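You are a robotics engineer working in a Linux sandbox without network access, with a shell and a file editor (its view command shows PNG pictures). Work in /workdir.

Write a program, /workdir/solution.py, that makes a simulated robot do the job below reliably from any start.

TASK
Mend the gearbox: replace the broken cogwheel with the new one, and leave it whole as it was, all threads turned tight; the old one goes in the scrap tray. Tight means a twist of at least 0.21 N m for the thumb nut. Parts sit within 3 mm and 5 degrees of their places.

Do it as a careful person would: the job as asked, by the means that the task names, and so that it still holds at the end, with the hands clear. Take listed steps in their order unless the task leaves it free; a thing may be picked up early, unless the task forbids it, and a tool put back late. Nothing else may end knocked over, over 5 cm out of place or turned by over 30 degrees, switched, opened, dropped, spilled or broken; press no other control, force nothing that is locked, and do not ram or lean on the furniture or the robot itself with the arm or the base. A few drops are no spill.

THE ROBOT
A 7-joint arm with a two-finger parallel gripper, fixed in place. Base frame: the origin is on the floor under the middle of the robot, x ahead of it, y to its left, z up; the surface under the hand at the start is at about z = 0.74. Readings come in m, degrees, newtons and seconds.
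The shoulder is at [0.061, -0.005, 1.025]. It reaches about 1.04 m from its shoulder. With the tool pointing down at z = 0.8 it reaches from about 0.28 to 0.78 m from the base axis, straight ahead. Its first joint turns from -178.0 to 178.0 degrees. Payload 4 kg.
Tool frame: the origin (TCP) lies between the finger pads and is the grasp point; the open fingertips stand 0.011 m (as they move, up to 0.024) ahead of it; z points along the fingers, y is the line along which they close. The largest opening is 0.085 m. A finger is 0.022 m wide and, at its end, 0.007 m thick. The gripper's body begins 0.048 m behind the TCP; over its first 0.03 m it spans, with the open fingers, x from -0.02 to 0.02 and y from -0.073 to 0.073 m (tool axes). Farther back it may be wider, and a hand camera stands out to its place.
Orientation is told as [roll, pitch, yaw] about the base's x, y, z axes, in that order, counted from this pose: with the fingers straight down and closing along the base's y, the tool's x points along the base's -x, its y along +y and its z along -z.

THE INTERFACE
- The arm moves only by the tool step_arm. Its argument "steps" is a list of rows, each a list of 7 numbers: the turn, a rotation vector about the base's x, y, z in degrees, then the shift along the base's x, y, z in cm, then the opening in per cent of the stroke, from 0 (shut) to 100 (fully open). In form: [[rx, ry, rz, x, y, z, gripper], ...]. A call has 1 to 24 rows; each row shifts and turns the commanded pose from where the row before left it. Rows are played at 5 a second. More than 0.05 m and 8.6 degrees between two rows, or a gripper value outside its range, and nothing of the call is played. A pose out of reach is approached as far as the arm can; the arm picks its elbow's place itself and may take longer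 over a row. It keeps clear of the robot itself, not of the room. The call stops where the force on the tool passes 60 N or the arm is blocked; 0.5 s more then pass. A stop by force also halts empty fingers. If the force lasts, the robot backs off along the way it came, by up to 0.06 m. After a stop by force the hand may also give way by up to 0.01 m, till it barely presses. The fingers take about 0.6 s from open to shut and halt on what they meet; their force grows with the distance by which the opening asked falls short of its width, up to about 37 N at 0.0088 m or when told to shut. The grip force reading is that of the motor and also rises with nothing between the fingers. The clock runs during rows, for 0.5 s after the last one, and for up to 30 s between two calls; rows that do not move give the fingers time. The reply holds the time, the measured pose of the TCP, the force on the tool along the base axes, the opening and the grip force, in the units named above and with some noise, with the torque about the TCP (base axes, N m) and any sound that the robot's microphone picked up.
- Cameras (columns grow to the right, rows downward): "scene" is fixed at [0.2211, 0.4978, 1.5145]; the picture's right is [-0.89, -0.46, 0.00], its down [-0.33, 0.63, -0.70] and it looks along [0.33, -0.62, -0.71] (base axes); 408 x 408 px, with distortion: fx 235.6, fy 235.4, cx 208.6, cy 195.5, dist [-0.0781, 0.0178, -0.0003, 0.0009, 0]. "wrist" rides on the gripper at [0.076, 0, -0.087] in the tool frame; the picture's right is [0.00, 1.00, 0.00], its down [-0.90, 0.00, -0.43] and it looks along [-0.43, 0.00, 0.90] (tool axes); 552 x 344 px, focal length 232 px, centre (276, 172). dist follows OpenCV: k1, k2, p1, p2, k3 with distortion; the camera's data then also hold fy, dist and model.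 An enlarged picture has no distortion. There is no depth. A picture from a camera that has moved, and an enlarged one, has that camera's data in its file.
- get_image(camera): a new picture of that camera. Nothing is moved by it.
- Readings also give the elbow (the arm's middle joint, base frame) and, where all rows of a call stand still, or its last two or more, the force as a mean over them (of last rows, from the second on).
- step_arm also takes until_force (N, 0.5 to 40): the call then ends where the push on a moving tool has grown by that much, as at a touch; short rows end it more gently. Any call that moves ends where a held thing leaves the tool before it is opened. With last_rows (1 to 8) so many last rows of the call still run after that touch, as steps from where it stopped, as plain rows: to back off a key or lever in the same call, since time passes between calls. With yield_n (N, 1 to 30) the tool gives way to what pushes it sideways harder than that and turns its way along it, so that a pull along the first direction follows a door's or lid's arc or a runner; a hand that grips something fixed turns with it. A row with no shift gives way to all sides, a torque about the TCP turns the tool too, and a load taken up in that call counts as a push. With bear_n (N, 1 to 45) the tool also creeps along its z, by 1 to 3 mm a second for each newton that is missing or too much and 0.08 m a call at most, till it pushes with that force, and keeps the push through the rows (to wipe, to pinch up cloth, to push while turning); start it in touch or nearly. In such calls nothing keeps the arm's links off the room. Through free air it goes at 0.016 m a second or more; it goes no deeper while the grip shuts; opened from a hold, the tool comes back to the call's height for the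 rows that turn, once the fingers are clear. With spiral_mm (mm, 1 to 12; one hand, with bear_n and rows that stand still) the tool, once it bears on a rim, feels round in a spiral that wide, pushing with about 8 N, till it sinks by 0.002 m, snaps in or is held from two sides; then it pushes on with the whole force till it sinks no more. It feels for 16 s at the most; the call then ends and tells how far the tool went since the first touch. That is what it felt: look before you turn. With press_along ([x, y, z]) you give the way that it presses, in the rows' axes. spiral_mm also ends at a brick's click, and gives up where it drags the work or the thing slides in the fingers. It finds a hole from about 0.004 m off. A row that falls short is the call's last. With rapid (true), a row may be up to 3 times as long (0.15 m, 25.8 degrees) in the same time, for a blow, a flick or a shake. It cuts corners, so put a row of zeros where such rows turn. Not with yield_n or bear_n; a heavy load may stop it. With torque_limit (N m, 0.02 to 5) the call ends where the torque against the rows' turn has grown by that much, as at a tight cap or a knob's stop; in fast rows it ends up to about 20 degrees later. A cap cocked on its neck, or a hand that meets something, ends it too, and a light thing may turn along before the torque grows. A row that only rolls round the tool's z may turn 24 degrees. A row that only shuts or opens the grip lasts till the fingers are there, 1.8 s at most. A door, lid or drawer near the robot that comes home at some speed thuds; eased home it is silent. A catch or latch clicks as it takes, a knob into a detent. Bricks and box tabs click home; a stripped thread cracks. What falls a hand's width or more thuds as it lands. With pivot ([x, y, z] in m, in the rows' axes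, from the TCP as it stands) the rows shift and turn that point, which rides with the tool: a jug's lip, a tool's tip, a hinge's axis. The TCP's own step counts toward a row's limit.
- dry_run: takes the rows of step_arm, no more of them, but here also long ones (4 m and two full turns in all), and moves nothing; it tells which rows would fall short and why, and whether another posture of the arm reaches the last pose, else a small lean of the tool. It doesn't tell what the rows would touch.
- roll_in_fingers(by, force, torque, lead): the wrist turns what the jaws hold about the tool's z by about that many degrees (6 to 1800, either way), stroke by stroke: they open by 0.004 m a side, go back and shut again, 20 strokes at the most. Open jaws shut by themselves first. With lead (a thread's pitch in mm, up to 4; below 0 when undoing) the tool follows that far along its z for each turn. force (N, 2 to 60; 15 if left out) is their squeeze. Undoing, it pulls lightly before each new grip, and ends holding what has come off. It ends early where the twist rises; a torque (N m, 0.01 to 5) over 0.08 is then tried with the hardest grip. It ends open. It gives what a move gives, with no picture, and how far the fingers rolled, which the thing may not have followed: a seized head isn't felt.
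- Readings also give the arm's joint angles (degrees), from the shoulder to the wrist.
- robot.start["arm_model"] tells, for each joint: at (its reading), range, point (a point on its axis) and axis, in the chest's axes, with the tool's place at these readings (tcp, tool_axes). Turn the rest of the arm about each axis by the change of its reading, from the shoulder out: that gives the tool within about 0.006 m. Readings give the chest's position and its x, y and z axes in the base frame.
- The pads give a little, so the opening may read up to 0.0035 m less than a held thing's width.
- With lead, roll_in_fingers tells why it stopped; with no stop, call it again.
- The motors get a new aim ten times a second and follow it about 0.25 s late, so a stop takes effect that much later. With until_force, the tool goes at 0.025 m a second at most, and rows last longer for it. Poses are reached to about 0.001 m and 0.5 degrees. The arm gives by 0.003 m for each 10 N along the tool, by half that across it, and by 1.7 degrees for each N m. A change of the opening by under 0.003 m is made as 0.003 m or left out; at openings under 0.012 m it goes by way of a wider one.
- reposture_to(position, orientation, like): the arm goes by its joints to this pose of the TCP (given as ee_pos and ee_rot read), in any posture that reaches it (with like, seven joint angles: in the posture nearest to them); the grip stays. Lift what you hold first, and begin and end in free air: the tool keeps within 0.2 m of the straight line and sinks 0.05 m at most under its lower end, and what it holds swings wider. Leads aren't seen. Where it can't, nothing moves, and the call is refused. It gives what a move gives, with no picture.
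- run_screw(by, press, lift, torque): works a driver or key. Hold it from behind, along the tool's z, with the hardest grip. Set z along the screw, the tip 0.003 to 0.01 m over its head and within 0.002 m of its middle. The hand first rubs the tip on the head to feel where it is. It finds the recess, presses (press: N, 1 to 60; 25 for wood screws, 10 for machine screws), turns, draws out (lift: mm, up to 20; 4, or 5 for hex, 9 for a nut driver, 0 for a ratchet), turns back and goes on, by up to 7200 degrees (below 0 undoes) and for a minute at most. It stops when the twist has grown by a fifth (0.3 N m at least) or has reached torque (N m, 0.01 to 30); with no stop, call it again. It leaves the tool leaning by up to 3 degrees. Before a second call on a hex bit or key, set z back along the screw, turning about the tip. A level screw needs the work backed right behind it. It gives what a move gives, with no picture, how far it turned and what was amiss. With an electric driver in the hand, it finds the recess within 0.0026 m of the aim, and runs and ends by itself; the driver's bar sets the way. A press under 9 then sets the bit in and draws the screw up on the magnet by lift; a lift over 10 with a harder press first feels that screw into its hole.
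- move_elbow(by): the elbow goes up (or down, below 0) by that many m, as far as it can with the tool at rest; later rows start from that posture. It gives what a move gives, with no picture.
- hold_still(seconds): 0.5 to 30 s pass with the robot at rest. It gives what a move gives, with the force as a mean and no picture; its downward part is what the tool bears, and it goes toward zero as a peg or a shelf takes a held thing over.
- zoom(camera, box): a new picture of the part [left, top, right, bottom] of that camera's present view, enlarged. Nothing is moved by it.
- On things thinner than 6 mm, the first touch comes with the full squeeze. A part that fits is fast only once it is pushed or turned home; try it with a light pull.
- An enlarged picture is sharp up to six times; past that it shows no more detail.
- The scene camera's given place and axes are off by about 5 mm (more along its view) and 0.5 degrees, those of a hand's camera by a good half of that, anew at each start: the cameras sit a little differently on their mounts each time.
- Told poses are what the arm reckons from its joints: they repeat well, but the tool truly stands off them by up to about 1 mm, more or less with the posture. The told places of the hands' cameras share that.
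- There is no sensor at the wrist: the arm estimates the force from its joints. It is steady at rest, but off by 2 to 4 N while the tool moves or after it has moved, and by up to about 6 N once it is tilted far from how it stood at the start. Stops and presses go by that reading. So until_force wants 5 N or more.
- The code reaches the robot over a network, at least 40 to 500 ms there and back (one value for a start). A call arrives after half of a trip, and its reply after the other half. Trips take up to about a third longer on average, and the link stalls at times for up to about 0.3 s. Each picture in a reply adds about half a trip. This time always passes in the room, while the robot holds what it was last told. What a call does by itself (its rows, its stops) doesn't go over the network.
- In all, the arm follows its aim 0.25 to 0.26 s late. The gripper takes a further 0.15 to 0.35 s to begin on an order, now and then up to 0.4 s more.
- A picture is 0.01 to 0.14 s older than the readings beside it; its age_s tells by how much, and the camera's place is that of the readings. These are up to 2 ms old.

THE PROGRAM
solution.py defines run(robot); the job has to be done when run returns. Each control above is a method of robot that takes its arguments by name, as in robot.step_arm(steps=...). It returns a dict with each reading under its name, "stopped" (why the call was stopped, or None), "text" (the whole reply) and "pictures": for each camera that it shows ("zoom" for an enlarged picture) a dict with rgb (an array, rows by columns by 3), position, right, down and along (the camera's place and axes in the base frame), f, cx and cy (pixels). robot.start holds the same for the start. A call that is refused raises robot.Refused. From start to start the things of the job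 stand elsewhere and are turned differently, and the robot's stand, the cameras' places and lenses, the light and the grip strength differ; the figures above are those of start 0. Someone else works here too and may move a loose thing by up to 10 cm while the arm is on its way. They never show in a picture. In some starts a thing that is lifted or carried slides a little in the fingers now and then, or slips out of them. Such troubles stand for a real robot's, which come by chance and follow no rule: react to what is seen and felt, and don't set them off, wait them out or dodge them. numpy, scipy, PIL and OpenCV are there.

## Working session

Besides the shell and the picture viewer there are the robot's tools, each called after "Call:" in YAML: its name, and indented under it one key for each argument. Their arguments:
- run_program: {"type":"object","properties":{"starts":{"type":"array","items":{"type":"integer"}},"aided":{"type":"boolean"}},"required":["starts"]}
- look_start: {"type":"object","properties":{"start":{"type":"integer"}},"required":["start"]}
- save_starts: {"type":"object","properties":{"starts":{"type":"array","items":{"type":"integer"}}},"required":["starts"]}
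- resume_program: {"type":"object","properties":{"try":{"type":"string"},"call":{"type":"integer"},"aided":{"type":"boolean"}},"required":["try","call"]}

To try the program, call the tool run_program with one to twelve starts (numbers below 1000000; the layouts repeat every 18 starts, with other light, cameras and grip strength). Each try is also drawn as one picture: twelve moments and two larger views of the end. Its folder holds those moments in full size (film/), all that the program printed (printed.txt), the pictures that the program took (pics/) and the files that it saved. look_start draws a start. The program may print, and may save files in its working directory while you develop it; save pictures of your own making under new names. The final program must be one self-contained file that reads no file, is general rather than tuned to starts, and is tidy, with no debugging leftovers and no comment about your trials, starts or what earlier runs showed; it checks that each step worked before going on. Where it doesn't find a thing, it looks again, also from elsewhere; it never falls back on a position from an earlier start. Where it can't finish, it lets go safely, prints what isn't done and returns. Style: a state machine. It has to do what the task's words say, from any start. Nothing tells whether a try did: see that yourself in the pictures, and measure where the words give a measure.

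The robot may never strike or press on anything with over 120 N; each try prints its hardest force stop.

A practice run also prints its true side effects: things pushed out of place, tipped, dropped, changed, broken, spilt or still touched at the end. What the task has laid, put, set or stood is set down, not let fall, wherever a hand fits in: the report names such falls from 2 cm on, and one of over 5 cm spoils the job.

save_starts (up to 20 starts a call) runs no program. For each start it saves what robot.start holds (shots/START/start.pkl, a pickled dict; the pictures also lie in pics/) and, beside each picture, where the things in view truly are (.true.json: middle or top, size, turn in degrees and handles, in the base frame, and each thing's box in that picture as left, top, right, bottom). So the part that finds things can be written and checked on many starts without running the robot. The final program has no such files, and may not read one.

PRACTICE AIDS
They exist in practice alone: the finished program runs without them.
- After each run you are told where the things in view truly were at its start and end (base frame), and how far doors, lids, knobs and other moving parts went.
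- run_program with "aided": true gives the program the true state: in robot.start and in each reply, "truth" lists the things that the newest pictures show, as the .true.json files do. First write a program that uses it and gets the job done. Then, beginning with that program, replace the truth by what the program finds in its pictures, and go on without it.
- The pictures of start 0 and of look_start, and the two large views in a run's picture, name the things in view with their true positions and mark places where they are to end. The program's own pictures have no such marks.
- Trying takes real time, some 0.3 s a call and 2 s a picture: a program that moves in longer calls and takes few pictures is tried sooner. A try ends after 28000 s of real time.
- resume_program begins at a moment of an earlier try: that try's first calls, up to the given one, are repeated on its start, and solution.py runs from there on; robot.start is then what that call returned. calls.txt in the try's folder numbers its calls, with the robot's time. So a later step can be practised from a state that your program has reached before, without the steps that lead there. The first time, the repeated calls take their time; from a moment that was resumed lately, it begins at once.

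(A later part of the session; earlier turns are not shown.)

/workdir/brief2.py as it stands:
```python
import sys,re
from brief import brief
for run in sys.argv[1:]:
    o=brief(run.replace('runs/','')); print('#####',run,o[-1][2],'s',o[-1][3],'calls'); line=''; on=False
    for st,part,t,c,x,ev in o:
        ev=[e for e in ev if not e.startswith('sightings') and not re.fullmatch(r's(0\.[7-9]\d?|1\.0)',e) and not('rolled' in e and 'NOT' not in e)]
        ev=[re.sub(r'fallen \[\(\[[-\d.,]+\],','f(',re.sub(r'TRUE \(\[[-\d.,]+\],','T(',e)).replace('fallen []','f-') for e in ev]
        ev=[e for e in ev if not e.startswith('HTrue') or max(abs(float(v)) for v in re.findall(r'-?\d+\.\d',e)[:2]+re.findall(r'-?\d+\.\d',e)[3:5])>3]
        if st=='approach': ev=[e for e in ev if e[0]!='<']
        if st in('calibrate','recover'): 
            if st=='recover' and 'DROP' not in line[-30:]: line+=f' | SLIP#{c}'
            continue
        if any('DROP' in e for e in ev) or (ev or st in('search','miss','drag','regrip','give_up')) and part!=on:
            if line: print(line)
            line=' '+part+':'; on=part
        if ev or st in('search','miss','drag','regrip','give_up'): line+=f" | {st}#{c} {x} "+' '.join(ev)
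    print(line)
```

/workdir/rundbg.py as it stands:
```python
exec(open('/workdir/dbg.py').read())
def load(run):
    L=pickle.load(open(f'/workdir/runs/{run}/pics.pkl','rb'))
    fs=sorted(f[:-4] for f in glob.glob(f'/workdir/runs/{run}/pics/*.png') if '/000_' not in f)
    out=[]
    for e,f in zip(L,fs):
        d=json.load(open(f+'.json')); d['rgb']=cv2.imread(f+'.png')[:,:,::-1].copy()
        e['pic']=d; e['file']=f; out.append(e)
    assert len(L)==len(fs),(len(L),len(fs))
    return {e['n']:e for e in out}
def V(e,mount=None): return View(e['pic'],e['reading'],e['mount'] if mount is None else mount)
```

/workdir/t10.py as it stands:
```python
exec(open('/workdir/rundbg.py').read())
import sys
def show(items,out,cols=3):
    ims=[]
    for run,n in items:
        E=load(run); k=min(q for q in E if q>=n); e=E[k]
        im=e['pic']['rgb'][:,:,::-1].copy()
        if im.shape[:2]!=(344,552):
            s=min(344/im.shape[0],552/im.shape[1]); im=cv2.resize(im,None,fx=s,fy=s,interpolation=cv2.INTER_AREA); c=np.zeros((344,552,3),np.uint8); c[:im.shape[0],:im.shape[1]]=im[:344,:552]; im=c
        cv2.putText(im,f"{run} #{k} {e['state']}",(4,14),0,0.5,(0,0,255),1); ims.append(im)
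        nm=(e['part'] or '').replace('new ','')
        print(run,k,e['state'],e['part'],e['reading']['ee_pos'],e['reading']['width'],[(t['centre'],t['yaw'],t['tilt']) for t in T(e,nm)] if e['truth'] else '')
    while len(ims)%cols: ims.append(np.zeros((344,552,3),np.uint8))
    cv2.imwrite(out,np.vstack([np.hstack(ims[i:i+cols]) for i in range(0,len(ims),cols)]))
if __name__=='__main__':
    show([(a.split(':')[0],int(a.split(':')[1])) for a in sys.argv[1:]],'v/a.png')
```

Call:
run_program:
  starts: [18,19,24,25]
  aided: true

```text
start 18: the program ran to its end; ended at 1063 s after 510 calls; force stops 0; side effects: none; picture: runs/023_start18/film.png
truly, at the start (base frame, m): gearbox base middle [0.534, 0.016, 0.777], turned -110.0 degrees; pinion gear middle [0.552, 0.065, 0.789], turned -110.0 degrees; cogwheel middle [0.624, 0.259, 0.758], turned 69.0 degrees; output gear middle [0.513, -0.041, 0.782], turned -110.0 degrees; bearing bar middle [0.534, 0.016, 0.801], turned -110.0 degrees; thumb nut middle [0.574, 0.124, 0.813], turned -110.0 degrees; thumb nut middle [0.495, -0.092, 0.813], turned -110.0 degrees; hand wheel middle [0.552, 0.065, 0.818], turned -110.0 degrees; broken cogwheel middle [0.532, 0.008, 0.777], turned -110.0 degrees; scrap tray top [0.658, -0.22, 0.744], turned -90.0 degrees
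truly, at the end (base frame, m): gearbox base middle [0.534, 0.016, 0.777], turned -110.0 degrees; pinion gear middle [0.552, 0.065, 0.789], turned -110.0 degrees; spacer ring middle [0.513, -0.041, 0.764], turned -110.0 degrees; cogwheel middle [0.624, 0.259, 0.758], turned 69.0 degrees; output gear middle [0.508, -0.072, 0.796], turned -156.0 degrees; bearing bar middle [0.482, 0.222, 0.745], turned -110.0 degrees; thumb nut middle [0.6, 0.373, 0.747], turned -146.0 degrees; thumb nut middle [0.453, -0.202, 0.747], turned -40.0 degrees; hand wheel middle [0.689, 0.166, 0.748], turned 49.0 degrees; broken cogwheel middle [0.531, 0.009, 0.777], turned -109.0 degrees; scrap tray top [0.66, -0.226, 0.744], turned -88.0 degrees; scrap tray middle [0.66, -0.226, 0.755], turned -88.0 degrees; leaflet middle [0.872, 0.037, 0.873], turned -82.0 degrees; yellow plug middle [0.515, -0.38, 0.747], turned -90.0 degrees; red plug middle [0.514, -0.43, 0.747], turned -90.0 degrees
GAVE UP output gear the output gear was not found where it can be taken

start 19: the program ran to its end; ended at 1229 s after 553 calls; force stops 0; side effects: none; picture: runs/023_start19/film.png
truly, at the start (base frame, m): gearbox base middle [0.628, 0.011, 0.777], turned -75.0 degrees; pinion gear middle [0.614, 0.061, 0.789], turned -75.0 degrees; cogwheel middle [0.538, 0.36, 0.758], turned 121.0 degrees; output gear middle [0.644, -0.048, 0.782], turned -75.0 degrees; bearing bar middle [0.628, 0.011, 0.801], turned -75.0 degrees; thumb nut middle [0.597, 0.122, 0.813], turned -75.0 degrees; thumb nut middle [0.659, -0.1, 0.813], turned -75.0 degrees; hand wheel middle [0.614, 0.061, 0.818], turned -75.0 degrees; broken cogwheel middle [0.63, 0.003, 0.777], turned -75.0 degrees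; scrap tray top [0.708, -0.27, 0.744], turned -90.0 degrees
truly, at the end (base frame, m): 
GAVE UP hand wheel the hand wheel was not found where it can be taken
GAVE UP new cogwheel the new cogwheel was not found where it can be taken

start 24: the program ran to its end; ended at 2598 s after 1385 calls; force stops 0; side effects: none; picture: runs/023_start24/film.png
truly, at the start (base frame, m): gearbox base middle [0.555, -0.008, 0.777], turned -78.0 degrees; pinion gear middle [0.545, 0.043, 0.789], turned -78.0 degrees; cogwheel middle [0.716, 0.167, 0.758], turned 18.0 degrees; output gear middle [0.568, -0.068, 0.782], turned -78.0 degrees; bearing bar middle [0.555, -0.008, 0.801], turned -78.0 degrees; thumb nut middle [0.532, 0.104, 0.813], turned -78.0 degrees; thumb nut middle [0.578, -0.121, 0.813], turned -78.0 degrees; hand wheel middle [0.545, 0.043, 0.818], turned -78.0 degrees; broken cogwheel middle [0.557, -0.017, 0.777], turned -78.0 degrees; scrap tray top [0.708, -0.27, 0.744], turned -90.0 degrees
truly, at the end (base frame, m): gearbox base middle [0.556, -0.008, 0.777], turned -79.0 degrees; pinion gear middle [0.546, 0.043, 0.789], turned -80.0 degrees; cogwheel middle [0.557, -0.016, 0.777], turned 34.0 degrees; output gear middle [0.568, -0.068, 0.782], turned -83.0 degrees; bearing bar middle [0.556, -0.008, 0.801], turned -78.0 degrees; thumb nut middle [0.533, 0.105, 0.813], turned 125.0 degrees; thumb nut middle [0.579, -0.121, 0.813], turned -77.0 degrees; hand wheel middle [0.546, 0.043, 0.818], turned -118.0 degrees; broken cogwheel middle [0.712, -0.271, 0.762], turned -17.0 degrees; scrap tray top [0.708, -0.27, 0.744], turned -90.0 degrees
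GAVE UP broken cogwheel the broken cogwheel was not found where it can be taken
The gearbox is mended.

start 25: the program ran to its end; ended at 2090 s after 1026 calls; force stops 1, the hardest at 63 N; side effects: none; picture: runs/023_start25/film.png
truly, at the start (base frame, m): gearbox base middle [0.582, 0.103, 0.777], turned -130.0 degrees; pinion gear middle [0.616, 0.143, 0.789], turned -130.0 degrees; cogwheel middle [0.622, 0.338, 0.758], turned 66.0 degrees; output gear middle [0.543, 0.056, 0.782], turned -130.0 degrees; bearing bar middle [0.582, 0.103, 0.801], turned -130.0 degrees; thumb nut middle [0.656, 0.191, 0.813], turned -130.0 degrees; thumb nut middle [0.508, 0.015, 0.813], turned -130.0 degrees; hand wheel middle [0.616, 0.143, 0.818], turned -130.0 degrees; broken cogwheel middle [0.577, 0.097, 0.777], turned -130.0 degrees; scrap tray top [0.658, -0.17, 0.744], turned -90.0 degrees
truly, at the end (base frame, m): gearbox base middle [0.582, 0.102, 0.777], turned -130.0 degrees; pinion gear middle [0.615, 0.142, 0.789], turned -131.0 degrees; cogwheel middle [0.577, 0.096, 0.777], turned 62.0 degrees; output gear middle [0.543, 0.056, 0.782], turned -137.0 degrees; bearing bar middle [0.582, 0.102, 0.801], turned -130.0 degrees; thumb nut middle [0.656, 0.191, 0.813], turned 121.0 degrees; thumb nut middle [0.508, 0.014, 0.813], turned -151.0 degrees; hand wheel middle [0.615, 0.142, 0.818], turned 104.0 degrees; broken cogwheel middle [0.665, -0.16, 0.762], turned 152.0 degrees; scrap tray top [0.658, -0.17, 0.744], turned -90.0 degrees; scrap tray middle [0.658, -0.17, 0.755], turned -90.0 degrees; leaflet middle [0.834, 0.156, 0.873], turned -93.0 degrees; yellow plug middle [0.516, -0.33, 0.747], turned -90.0 degrees
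The gearbox is mended.
```

```bash
cd /workdir; python3 brief2.py runs/023_*
```

```text
##### runs/023_start18 1049.2 s 509 calls
 hand wheel: | lift#26  DROP move 0.7 | search#31  T(180,[-83,-127,8]) f(179,0.85,169) f(177,0.57,68) | grasp#55  <yaw+62 tilt42 cam+0.7 sw140 room3> | park#62  <yaw+90 tilt50 cam-0.8 slope90 room7> <yaw-82 tilt50 cam-0.8 slope90 room7> | search#81  T(87,[-195,101,21]) f(86,0.68,87) f(87,0.75,109)] | grasp#101  <yaw-82 tilt53 cam+0.8 sw35 room21> | park#109  <yaw-81 tilt25 cam-0.4 slope10 room3> f(0,0.84,101)]
 thumb nut: | lift#183  DROP near 23.8 | search#189  T(90,[-50,125,13]) f(90,0.72,127) f(90,0.79,154) | grasp#211  <yaw+33 tilt55 cam+0.8 sw35 room2> | park#220  <yaw-45 tilt17 cam-0.3 slope18 room4> f(0,0.97,179)
 thumb nut: | lift#295  DROP near 34.5 | search#301  T(180,[185,3,7]) f(180,0.67,129) f(180,0.93,252)] | grasp#324  <yaw+72 tilt55 cam+0.8 sw125 room6> | park#331  <yaw-72 tilt35 cam-0.6 slope90 room8> | search#342  T(90,[230,-1,13]) f(90,0.65,100) f(90,0.86,184) | grasp#365  <yaw-75 tilt40 cam+0.6 sw50 room2> | miss#370   | search#372  T(90,[230,-1,13]) f(91,0.67,108) f(90,0.82,169) | grasp#394  <yaw+106 tilt15 cam-0.3 sw75 room5> | park#401  <yaw+78 tilt55 cam+0.8 slope20 room-12> f(0,0.93,166)
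 bearing bar: | lift#433  DROP near 11.2 | search#439  T(0,[5,111,5]) f(1,0.7,248) f(0,0.77,301)]
 output gear: | lift#484  DROP near 14.4 | search#490  T(87,[93,6,56]) f- T(87,[93,6,56]) f- | give_up#509 the output gear was not found where it can be taken 
##### runs/023_start19 1215.5 s 552 calls
 hand wheel: | lift#25  DROP near 6.6 | search#32  T(0,[40,-565,-686]) f- T(0,[40,-565,-686]) f- | give_up#51 the hand wheel was not found where it can be taken 
 thumb nut: | lift#106  DROP near 34.3 | search#114  T(0,[-117,-35,26]) f(0,0.73,103) f(0,0.73,103)]
 thumb nut: | lift#207  DROP near 17.7 | search#216  T(0,[156,-4,7]) f(0,0.81,128) f(0,0.89,153)]
 bearing bar: | lift#265  DROP near 9.7 | search#271  T(180,[-17,74,5]) f(0,0.78,322) f(0,0.83,370)] | grasp#295  <None> | drag#295   | search#302  T(180,[-18,99,5]) f(0,0.86,384) f(0,0.8,352)] | lift#331  #333:left the tool | SLIP#333 | search#334  T(180,[-18,108,5]) f(0,0.83,373) f(0,0.83,374)]
 output gear: | lift#381  DROP near 38.8 | search#387  TRUE [] f(19,0.78,310)] f(20,0.85,365)] | grasp#406  <yaw-69 tilt20 cam+0.0 sw0 room16>
 broken cogwheel: | lift#436  DROP near 27.0 | search#443  TRUE [] f(21,0.72,290)] f(21,0.73,299)] | grasp#466  <yaw-71 tilt21 cam+0.0 sw0 room36> | lift#471  #472:left the tool | SLIP#472 | search#473  TRUE [] f(17,0.75,315)] f(17,0.76,322)] | grasp#493  <yaw-70 tilt17 cam+0.0 sw0 room44> | scrap#500  s0.68 s0.69
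 new cogwheel: | lift#524  DROP near 14.3 | search#531  TRUE [] f- TRUE [] f- | give_up#552 the new cogwheel was not found where it can be taken 
##### runs/023_start24 2588.2 s 1376 calls
 hand wheel: | lift#26  DROP near 32.6 | search#33  T(87,[-101,285,21]) f- T(87,[-101,285,21]) f- T(87,[-101,285,21]) f- T(87,[-101,285,21]) f- T(87,[-101,285,21]) f(87,0.7,94) f(86,0.62,70)] | grasp#113  <yaw-81 tilt24 cam-0.3 sw65 room24> | park#120  <yaw-82 tilt49 cam+0.8 slope16 room4> f(0,0.88,111)]
 thumb nut: | lift#202  DROP move 1.6 | search#208  T(180,[-126,-82,7]) f(179,0.82,198) f(180,0.91,241)] | grasp#230  <yaw-58 tilt55 cam+0.8 sw125 room6> | park#237  <yaw-63 tilt35 cam-0.6 slope90 room2> | search#247  T(90,[-236,112,13]) f(91,0.78,152) f(91,0.74,136) | grasp#271  <yaw-66 tilt46 cam+0.7 sw45 room3> | park#279  <yaw-79 tilt43 cam-0.7 slope2 room-20> f(0,0.92,164)
 thumb nut: | lift#355  DROP near 17.9 | search#362  T(0,[126,86,7]) f(0,0.93,167) f(0,0.94,169)
 bearing bar: | lift#411  DROP near 25.9 | search#418  T(0,[-24,-98,5]) f(1,0.91,443) f(0,0.9,431)] | lift#445  #446:left the tool | SLIP#446 | search#447  T(0,[-22,-92,5]) f(0,0.88,411) f(0,0.86,396)]
 output gear: | grasp#486  s0.66
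 output gear: | lift#492  DROP near 34.3 | search#498  T(0,[76,-42,30]) f(0,0.83,354)] f(0,0.88,390)]
 broken cogwheel: | lift#551  DROP near 20.0 | search#559  T(62,[29,24,64]) f- T(62,[29,24,64]) f- | give_up#579 the broken cogwheel was not found where it can be taken 
 new cogwheel: | lift#589  DROP near 6.8 | search#596  T(62,[-15,-10,64]) f(61,0.69,194)] f(62,0.72,217)] | grasp#619  <yaw-106 tilt55 cam+0.5 sw10 room5> | regrip#626  HTrue[5.7,0.5,52.4][-10.3,-0.5]s0.87 <yaw-135 tilt10 cam-0.2 slope0 room53>
 output gear: | lift#704  DROP pin 0.1 | search#711  T(0,[60,-1,42]) f(0,0.79,322) f(0,0.76,298)]
 bearing bar: | lift#760  DROP near 22.8 | search#767  T(20,[-17,-66,18]) f(19,0.79,320) f(19,0.79,334)] | grasp#788  <yaw-88 tilt18 cam+0.0 sw4 room3> | insert#796  HTrue[-1.7,-0.1,29.8][4.0,1.0]s0.82
 thumb nut: | lift#816  DROP near 13.4 | search#822  T(90,[-69,-2,80]) f(90,0.71,122) f(90,0.82,165) | grasp#845  <None> | drag#845   | search#854  T(0,[-71,100,7]) f(0,0.92,163) f(0,0.88,149) | lift#883  #884:left the tool | SLIP#884 | search#885  T(0,[-71,100,7]) f(0,0.9,156) f(0,0.87,149)]
 thumb nut: | lift#982  DROP pin 1.5 | search#988  T(180,[116,35,26]) f(179,0.64,112) f(180,0.8,190) | grasp#1011  <yaw+0 tilt15 cam-0.3 sw165 room5> | regrip#1019  <yaw+14 tilt15 cam-0.3 slope180 room2> | search#1028  TRUE [] f(180,0.81,194) f(180,0.89,231)] | grasp#1051  <yaw-32 tilt55 cam+0.8 sw125 room7> | miss#1056   | search#1058  T(180,[174,-38,7]) f(179,0.81,195) f(179,0.85,212)] | grasp#1079  <yaw+55 tilt56 cam+0.8 sw125 room6> | regrip#1086  <yaw+72 tilt35 cam-0.6 slope90 room5> | search#1094  T(90,[225,-49,13]) f(90,0.74,134) f(90,0.83,171) | grasp#1119  <yaw-107 tilt30 cam-0.5 sw60 room3> | regrip#1126  <yaw-79 tilt54 cam+0.8 slope6 room-18> <yaw-81 tilt54 cam+0.8 slope6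 room-18> f(0,0.89,153) | lift#1174  #1176:left the tool | SLIP#1176 | search#1177  T(0,[175,39,7]) f(0,0.93,158) f(0,0.92,164)
 hand wheel: | lift#1276  DROP pin 2.2 | search#1282  T(19,[-52,3,84]) f(19,0.82,96) f(19,0.83,97)] | grasp#1304  <yaw-83 tilt19 cam-0.1 sw0 room11> | inspect#1326  s0.1
 broken cogwheel: | approach#1329  sNone | search#1333  T(15,[31,81,29]) f(15,0.73,293)] f(15,0.77,332)] | grasp#1354  <yaw-76 tilt15 cam-0.0 sw0 room25>
##### runs/023_start25 2077.7 s 1018 calls
 hand wheel: | lift#27  DROP near 36.3 | search#33  T(0,[-18,-12,74]) f(0,0.78,88) f(0,0.82,97)]
 thumb nut: | lift#129  DROP pin 2.9 | search#135  T(39,[-109,4,77]) f(41,0.75,108) f(39,0.87,146)] | grasp#159  <yaw+66 tilt39 cam+0.6 sw0 room4>
 thumb nut: | lift#235  DROP near 33.4 | search#241  T(0,[127,-33,26]) f(0,0.75,111) f(0,0.8,127)]
 bearing bar: | lift#290  DROP near 26.5 | search#297  T(14,[3,-76,17]) f(13,0.77,319) f(13,0.75,286)] | grasp#319  <yaw+16 tilt13 cam+0.1 sw0 room2>
 output gear: | lift#346  DROP near 26.9 | search#352  T(23,[66,-63,26]) f(23,0.72,262)] f(23,0.87,387)] | grasp#373  <yaw+35 tilt23 cam+0.0 sw0 room22>
 broken cogwheel: | lift#400  DROP near 30.7 | search#407  T(0,[18,-47,37]) f(0,0.75,313)] f(0,0.83,385)] | scrap#438  s0.51 s0.47 s0.67
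 new cogwheel: | lift#459  DROP near 35.8 | search#467  T(19,[-9,-68,31]) f(19,0.85,402)] f(19,0.88,427)] | grasp#485  <yaw+30 tilt19 cam+0.0 sw0 room40>
 output gear: | lift#512  DROP near 18.5 | search#518  T(0,[70,43,30]) f(0,0.76,296)] f(0,0.91,420)]
 bearing bar: | lift#575  DROP near 25.3 | search#582  T(11,[-8,77,17]) f(10,0.64,199) f(10,0.72,263)] | grasp#604  <yaw+67 tilt11 cam+0.1 sw2 room2>
 thumb nut: | lift#635  DROP near 4.4 | search#641  T(0,[-115,-0,81]) f(0,0.82,132) f(0,0.91,162)
 thumb nut: | lift#743  DROP near 18.8 | search#749  T(0,[95,3,73]) f(0,0.77,117) f(0,0.87,149)]
 hand wheel: | lift#844  DROP move 1.4 | search#849  T(180,[-98,-194,8]) f- T(180,[-98,-194,8]) f(179,0.82,112) f(177,0.59,76) | grasp#880  <yaw-25 tilt42 cam+0.7 sw135 room2> | regrip#887  <yaw+87 tilt45 cam-0.7 slope90 room38> | search#895  T(87,[-45,-139,21]) f(87,0.72,100) f(87,0.61,67)] | grasp#922  <yaw+93 tilt53 cam+0.8 sw35 room4> #928:passed | miss#933   | search#935  T(87,[-45,-139,21]) f(86,0.77,116) f(87,0.58,57)] | grasp#955  <yaw+85 tilt38 cam+0.6 sw50 room19> | regrip#962  <yaw+83 tilt36 cam-0.6 slope14 room5> f(0,0.92,120)] | inspect#1018  s0.45 s0.65
```

```bash
cd /workdir; f(){ grep -E "^ +#($2) " runs/$1/log.txt | cut -c1-175; echo; }; f 023_start25 "92[3-9]|93[0-3]"; f 023_start18 "36[7-9]|37[01]"; f 023_start24 "105[3-7]"; python3 t10.py 023_start25:916 023_start18:490 023_start19:531 023_start24:560 023_start24:566 023_start25:439 >/dev/null
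```

```text
    #923 7 1918.3 [0.5154, 0.194, 0.8725] e [0.6, -0.4, 0.5] [9.9, 52.2, -57.2] F [1.0, 0.0, 2.0] w 0.0633 0.1 j [-24.0, 85.0, 136.0] 
    #924 3 1919.8 [0.5163, 0.1932, 0.7923] e [1.5, -1.2, 5.9] [10.4, 49.9, -57.3] F [-1.0, -1.0, 18.0] w 0.0633 0.1 j [-22.0, 86.0, 142.0] 
    #925 2 1921.0 [0.5162, 0.193, 0.7919] e [1.4, -1.4, 5.5] [10.4, 49.7, -57.2] F [-3.0, -3.0, 29.0] w 0.0633 0.0 j [-22.0, 86.0, 142.0] 
    #926 2 1922.3 [0.5162, 0.1931, 0.7922] e [1.4, -1.3, 5.8] [10.5, 50.0, -57.0] F [-7.0, -4.0, 41.0] w 0.0633 0.0 j [-22.0, 86.0, 142.0] 
    #927 2 1923.5 [0.5163, 0.1931, 0.7921] e [1.5, -1.3, 5.7] [10.9, 50.0, -56.8] F [-7.0, -4.0, 53.0] w 0.0633 0.0 j [-22.0, 86.0, 143.0] 
    #928 2 1924.7 [0.5171, 0.1923, 0.7909] e [2.3, -2.1, 4.5] [10.7, 48.7, -57.0] F [1.0, -0.0, 3.0] w 0.0633 0.1 j [-22.0, 87.0, 142.0] ['stops so far: 1, the hardest at 63 N
    #929 2 1925.8 [0.5168, 0.1943, 0.7952] e [2.0, -0.1, 8.8] [10.9, 51.6, -56.7] F [-2.0, -2.0, 19.0] w 0.0633 0.1 j [-23.0, 86.0, 142.0] ['stops so far: 1, the hardest at 63
    #930 7 1927.4 [0.5185, 0.1949, 0.7931] e [10.7, -18.1, 21.8] [11.4, 50.1, -57.0] F [1.0, -0.0, 3.0] w 0.0633 0.1 j [-23.0, 87.0, 142.0] ['stops so far: 1, the hardest at 6
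    #931 7 1928.8 [0.5158, 0.1986, 0.7911] e [8.0, -14.4, 19.8] [11.2, 50.4, -56.9] F [-2.0, -0.0, 7.0] w 0.0633 0.0 j [-23.0, 87.0, 142.0] ['stops so far: 1, the hardest at 6
    #932 6 1930.4 [0.5151, 0.2009, 0.7882] e [7.3, -12.1, 16.9] [11.1, 50.0, -57.1] F [1.0, -0.0, 7.0] w 0.0633 0.1 j [-23.0, 87.0, 142.0] ['stops so far: 1, the hardest at 63
    #933 5 1931.8 [0.5155, 0.2011, 0.7889] e [7.7, -11.9, 17.6] [11.0, 50.2, -56.8] F [0.0, 2.0, 6.0] w 0.0633 0.0 j [-23.0, 87.0, 142.0] ['stops so far: 1, the hardest at 63 

    #367 3 765.9 [0.4598, -0.1705, 0.7872] e [-0.3, -0.2, -0.3] [-0.7, 40.3, 79.4] F [-2.0, -0.0, 2.0] w 0.0479 0.1 j [22.0, 110.0, -136.0] 
    #368 2 767.1 [0.4598, -0.1706, 0.7876] e [-0.3, -0.3, 0.1] [-0.8, 40.2, 79.4] F [-2.0, -0.0, 2.0] w 0.0479 0.0 j [22.0, 110.0, -136.0] 
    #369 6 769.1 [0.4588, -0.1818, 0.7749] e [1.4, 4.3, 6.6] [-0.7, 39.6, 79.7] F [-3.0, -1.0, 2.0] w 0.0479 0.0 j [23.0, 111.0, -136.0] ['stopped in row 6: the force on the t
    #370 2 770.6 [0.4588, -0.1816, 0.7746] e [1.4, 4.5, 6.3] [-1.3, 39.5, 78.9] F [-2.0, 1.0, 4.0] w 0.0479 0.0 j [23.0, 111.0, -136.0] ['stopped in row 2: the force on the to
    #371 1 771.5 [0.4587, -0.1817, 0.775] e [-0.1, -0.1, 0.4] [-1.0, 39.8, 79.2] F [-2.0, -0.0, 4.0] w 0.0479 0.0 j [23.0, 110.0, -136.0] 

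    #1053 4 1997.9 [0.5364, -0.2127, 0.7787] e [0.0, -0.3, -0.6] [-0.3, 54.8, 122.7] F [-2.0, -2.0, 0.0] w 0.0474 0.0 j [41.0, 128.0, -38.0] 
    #1054 2 1998.9 [0.5364, -0.2127, 0.779] e [0.0, -0.3, -0.3] [-0.3, 54.8, 122.7] F [-2.0, -2.0, 0.0] w 0.0474 0.0 j [41.0, 128.0, -38.0] 
    #1055 5 2000.5 [0.5464, -0.2304, 0.7646] e [-1.1, -1.0, -0.2] [-0.7, 54.7, 122.7] F [-4.0, -0.0, -1.0] w 0.0474 0.3 j [39.0, 125.0, -39.0] 
    #1056 1 2002.0 [0.5471, -0.2297, 0.7641] e [-0.4, -0.3, -0.7] [0.0, 55.0, 123.1] F [-2.0, 0.0, -1.0] w 0.0 33.4 j [40.0, 125.0, -38.0] 
    #1057 1 2003.4 [0.5464, -0.2308, 0.7636] e [-1.1, -1.4, -1.2] [-0.1, 54.9, 123.1] F [-3.0, -2.0, -1.0] w 0.0477 0.0 j [39.0, 125.0, -39.0] 
```

View /workdir/v/a.png

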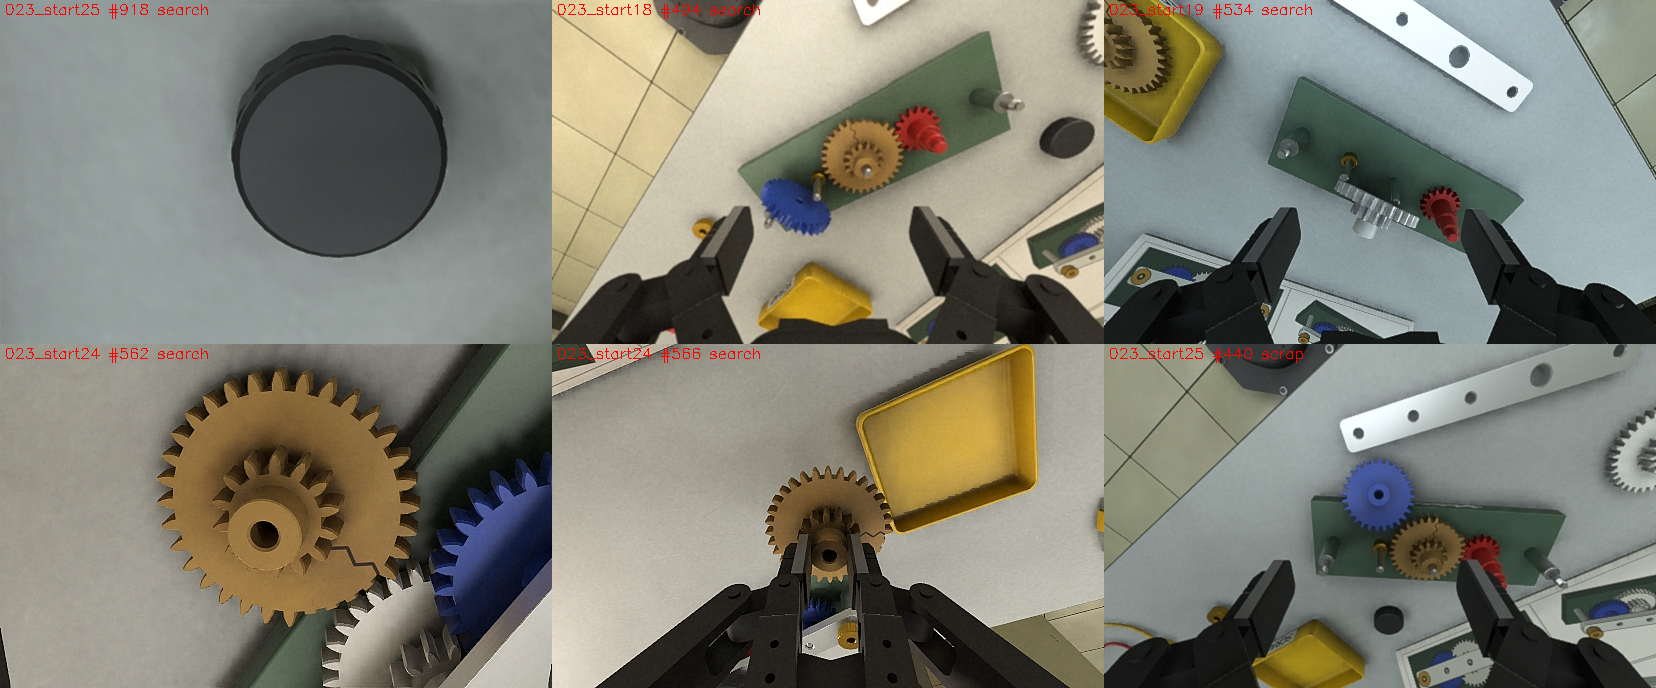

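```bash
cd /workdir && wc -l src/* && cat build.py && cat src/a_head.py src/b_shapes.py
```

```text
  113 src/a_head.py
  114 src/b_shapes.py
  123 src/c_view.py
  204 src/d_fit.py
   50 src/e_bench.py
  172 src/f_hand.py
  728 src/g_job.py
 1504 total
import sys,glob
s=''.join(open(f).read() for f in sorted(glob.glob('/workdir/src/[a-z]_*.py')))
if 'final' not in sys.argv:
    s+=open('/workdir/debug_tail.py').read()
    for f in sys.argv[1:]: s+=open(f).read()
open('/workdir/solution.py','w').write(s); compile(s,'solution.py','exec'); print(len(s.split('\n')),'lines')
"""Mends the gearbox: takes it apart, scraps the broken cogwheel, fits the new one and puts it together again."""
from copy import copy
from dataclasses import dataclass, replace
from functools import cached_property

import cv2
import numpy as np
from scipy import ndimage
from scipy.spatial.transform import Rotation

MM = 0.001
TABLE = 0.740
TRAVEL = TABLE + 0.132
UP = np.array([0.0, 0.0, 1.0])
DOWN = np.diag([-1.0, 1.0, -1.0])
CAMERA_IN_TOOL = np.array([0.0763, 0.0, -0.0865])
CAMERA_AXES = np.array([[0.0, 1.0, 0.0], [-0.9028, 0.0, -0.43], [-0.43, 0.0, 0.9028]])
MOUNT_SPREAD = np.array([3.0, 3.0, 4.0, 0.4, 0.4, 0.4])


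# Geometry. Angles are in degrees; a tilt is a turn about a level axis.

def turn(vector):
    return Rotation.from_rotvec(vector, degrees=True).as_matrix()


def spin(yaw):
    return turn([0.0, 0.0, yaw])


def tilted(tilt):
    return turn([tilt[0], tilt[1], 0.0])


def tilt_of(up):
    """The tilt that takes the vertical to `up`."""
    axis = np.array([-up[1], up[0] + 1e-12])
    size = np.linalg.norm(axis)
    return axis / size * np.degrees(np.arctan2(size, up[2]))


def angle_between(a, b):
    """How far two sets of axes are turned against each other."""
    return np.degrees(np.arccos(np.clip((np.sum(a * b, axis=(-2, -1)) - 1) / 2, -1, 1)))


def heading(vector):
    return np.degrees(np.arctan2(vector[1], vector[0]))


def nearest(angle, period, to):
    return angle + period * round((to - angle) / period)


def at_height(point, z):
    return np.array([point[0], point[1], z])


def distance_to_line(points, a, b):
    share = np.clip((points - a) @ (b - a) / max((b - a) @ (b - a), 1e-12), 0, 1)
    return np.linalg.norm(points - a - share[..., None] * (b - a), axis=-1)


def tool_axes(yaw, tilt):
    return tilted(tilt) @ spin(yaw) @ DOWN


def yaw_and_tilt(axes, about_yaw):
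    tilt = tilt_of(-axes[:, 2])
    return nearest(heading(-(tilted(tilt).T @ axes)[:, 0]), 360, about_yaw), tilt


def attitude(reading):
    return Rotation.from_euler('xyz', reading['ee_rot'], degrees=True).as_matrix() @ DOWN


def tip_ahead(width):
    """How far the fingertips stand ahead of the TCP at this opening."""
    return np.sqrt(0.05706 ** 2 - (width / 2 - 0.005) ** 2) - 0.032


def hand_blocks(width):
    """The fingers at this opening, as the corners of blocks in the tool's frame."""
    half, tip = width / 2, tip_ahead(width)
    sections = [(0.012, half, half + 0.009, tip), (0.012, half, half + 0.011, tip - 0.02),
                (0.013, half, half + 0.022, tip - 0.038), (0.021, 0.012, 0.07, -0.053)]
    return np.array([[[x, sign * y, z] for dx, y0, y1, z in pair for x in (dx, -dx) for y in (y0, y1)]
                     for sign in (1, -1) for pair in zip(sections, sections[1:])])


class Pose:
    """A place and its axes. Of a thing in a picture, `score` is the share of its `count` edge points that were met."""

    def __init__(self, at, axes=np.eye(3), score=0.0, count=0):
        self.at, self.axes, self.score, self.count = np.array(at, float), axes, score, count

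    def __matmul__(self, inner):
        return Pose(self.at + self.axes @ inner.at, self.axes @ inner.axes, inner.score, inner.count)

    @property
    def inverse(self):
        return Pose(-self.at @ self.axes, self.axes.T)

    @property
    def yaw(self):
        return heading(self.axes[:, 0])

    @property
    def slope(self):
        return np.linalg.norm(tilt_of(self.axes[:, 2]))

    def point(self, along, up=0.0, across=0.0):
        return self.at + self.axes @ np.array([along, across, up]) * MM


# Shapes are lists of edge points: x, y, z over the foot, the outward normal of the edge's wall, the side on which
# the edge shows (ALWAYS; NEAR: where its wall faces the camera; FAR: where it faces away), and from where it is seen.
ALWAYS, NEAR, FAR = 0, 1, -1
ANYWHERE, ABOVE, BELOW = 0, 1, -1


def ring(radius, z, side=ALWAYS, seen=ABOVE, at=0.0, count=40):
    angle = np.arange(count) * 2 * np.pi / count
    return np.array([[(at + radius * c) * MM, radius * s * MM, z * MM, c, s, side, seen]
                     for c, s in zip(np.cos(angle), np.sin(angle))])


def rectangle(length, width, z, side=ALWAYS, corner=6.0):
    rows = []
    for sign in (1, -1):
        rows += [[x * MM, sign * width / 2 * MM, z * MM, 0, sign, side, ABOVE]
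                 for x in np.linspace(corner - length / 2, length / 2 - corner, int(length / 6))]
        rows += [[sign * length / 2 * MM, y * MM, z * MM, sign, 0, side, ABOVE]
                 for y in np.linspace(corner - width / 2, width / 2 - corner, int(width / 4))]
    return np.array(rows)


def teeth(count, z):
    pitch = 1.25 * count
    tooth = [(pitch - 1.6, 1.78, 0.05), (pitch + 0.8, 1.15, 0.35)]
    rows = []
    for k in range(count):
        frame = spin(360 * k / count)[:2, :2]
        for radius, half, slope in tooth:
            rows += [[*(frame @ [radius * MM, sign * half * MM]), z * MM,
                      *(frame @ [slope, sign * np.sqrt(1 - slope ** 2)]), ALWAYS, ABOVE] for sign in (1, -1)]
        gap = spin(360 * (k + 0.5) / count)[:2, 0]
        rows.append([*(gap * (pitch - 3.03) * MM), z * MM, *gap, ALWAYS, ABOVE])
    return np.array(rows)


def hub(z):
    return np.vstack([ring(10.65, z), ring(4.5, z, NEAR, count=24), ring(4.9, z, FAR, count=24)])


def drum(radius, bottom, top):
    return np.vstack([ring(radius, top, FAR), ring(radius, top, NEAR, ANYWHERE),
                      ring(radius, bottom, FAR, BELOW), ring(radius, bottom, NEAR, ANYWHERE)])


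def shifted(edges, along, up):
    return edges + [along * MM, 0, up * MM, 0, 0, 0, 0]


@dataclass(frozen=True, eq=False)
class Shape:
    """How a thing looks."""
    edges: np.ndarray
    face: np.ndarray           # points that show its colour
    colour: tuple              # bounds of log(red/green), log(blue/green) and the brightness
    period: float              # the turn after which it looks the same, 0 if it is round
    cell: float                # the grid on which it is looked for
    mark: np.ndarray = None    # a round feature by which it is found when it has fallen
    steepest: float = 0.0      # the slope up to which it is looked for then
    collar: float = 0.0        # how far its body begins over its foot
    faintest: float = 0.2      # the lowest score of a sighting
    least: float = 0.55        # the lowest score of an exact fit

    @cached_property
    def radius(self):
        return np.linalg.norm(self.edges[:, :2], axis=1).max()

    @cached_property
    def height(self):
        return self.edges[:, 2].max()

    @cached_property
    def middle(self):
        return self.mark[:, :3].mean(axis=0)

    def lowest(self, axes):
        """How far its lowest point is over its foot when it is turned like this."""
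        rims = np.vstack([self.edges[:, :3], self.edges[:, :3] * [1, 1, 0] + self.collar * UP, np.zeros(3)])
        return (rims @ axes[2]).min()

    def prisms(self, pose):
        """The room that it takes, level by level: the ends of a line on that level, and the radius round it."""
        half = 114 if self.period == 360 else 0
        return [(pose.point(-half, z / MM), pose.point(half, z / MM),
                 np.linalg.norm(self.edges[self.edges[:, 2] == z, :2], axis=1).max() - half * MM)
                for z in np.unique(self.edges[:, 2])]


YELLOW = (-0.05, 0.45, -2.5, -0.2, 0.1, 1.1)
PLATE = Shape(np.vstack([rectangle(275.2, 99.8, 18, FAR), rectangle(274.6, 99.2, 0, NEAR)]), rectangle(255, 86, 18),
              (-0.5, -0.05, -0.4, -0.01, 0.08, 0.65), 180, 4 * MM, faintest=0.07, least=0.4)
TRAY = Shape(np.vstack([rectangle(139.5, 124, 29, FAR, 10), rectangle(132, 116.5, 30, FAR, 10),
                        rectangle(135, 119.5, 30, NEAR, 10)]), ring(50, 4),
             YELLOW, 180, 3 * MM, faintest=0.15, least=0.35)
BAR = Shape(np.vstack([rectangle(259.5, 31.9, 10), ring(9.65, 10, at=-52.2),
                       *(ring(5.15, 10, at=at, count=20) for at in (-115, 8.4, 61.2, 115))]), rectangle(240, 24, 10),
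            (-0.2, 0.2, -0.25, 0.2, 0.2, 1.1), 360, 2 * MM, ring(9.65, 10, at=-52.2), 45)
NUT_EDGES = np.vstack([drum(13.6, 4, 15), ring(5.1, 15, count=20), ring(8, 0, seen=BELOW),
                       ring(5.1, 0, seen=BELOW, count=20)])
NUT = Shape(NUT_EDGES, ring(9, 10), YELLOW, 0, 1.2 * MM, NUT_EDGES, 180, 4 * MM, faintest=0.12)
WHEEL_EDGES = np.vstack([ring(21.5, 14.5, FAR), ring(20.1, 16, NEAR, ANYWHERE), ring(21.5, 0.3, NEAR, ANYWHERE),
                         ring(21.5, 0.3, FAR, BELOW), ring(5.5, 0, seen=BELOW)])
WHEEL = Shape(WHEEL_EDGES, np.vstack([ring(16, 10), ring(6, 10)]), (-0.2, 0.2, -0.2, 0.25, 0.0, 0.48), 0, 1.2 * MM,
              WHEEL_EDGES, 180, faintest=0.1)
OUTPUT_GEAR = Shape(np.vstack([teeth(28, 9.5), hub(25)]), ring(26, 9.5), (-0.9, 0.05, 0.17, 2.0, 0.05, 1.1),
                    360 / 28, 1.2 * MM, hub(25), 70)
NEW_COG = Shape(np.vstack([teeth(32, 9.5), hub(37)]), ring(31, 9.5), (-0.09, 0.09, -0.1, 0.1, 0.3, 1.1),
                360 / 32, 1.2 * MM, hub(37), 70)
OLD_COG = replace(NEW_COG, colour=(0.07, 0.45, -0.9, -0.12, 0.08, 0.8))
WHOLE_GEARBOX = np.vstack([PLATE.edges, shifted(BAR.edges[np.abs(BAR.edges[:, 0] - 0.02) < 0.06], 0, 56),
                           *(shifted(NUT.edges[NUT.edges[:, 2] > 0.01], along, 66) for along in (-115, 115)),
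                           shifted(WHEEL.edges[WHEEL.edges[:, 2] > 0.01], -52.2, 70)])
```

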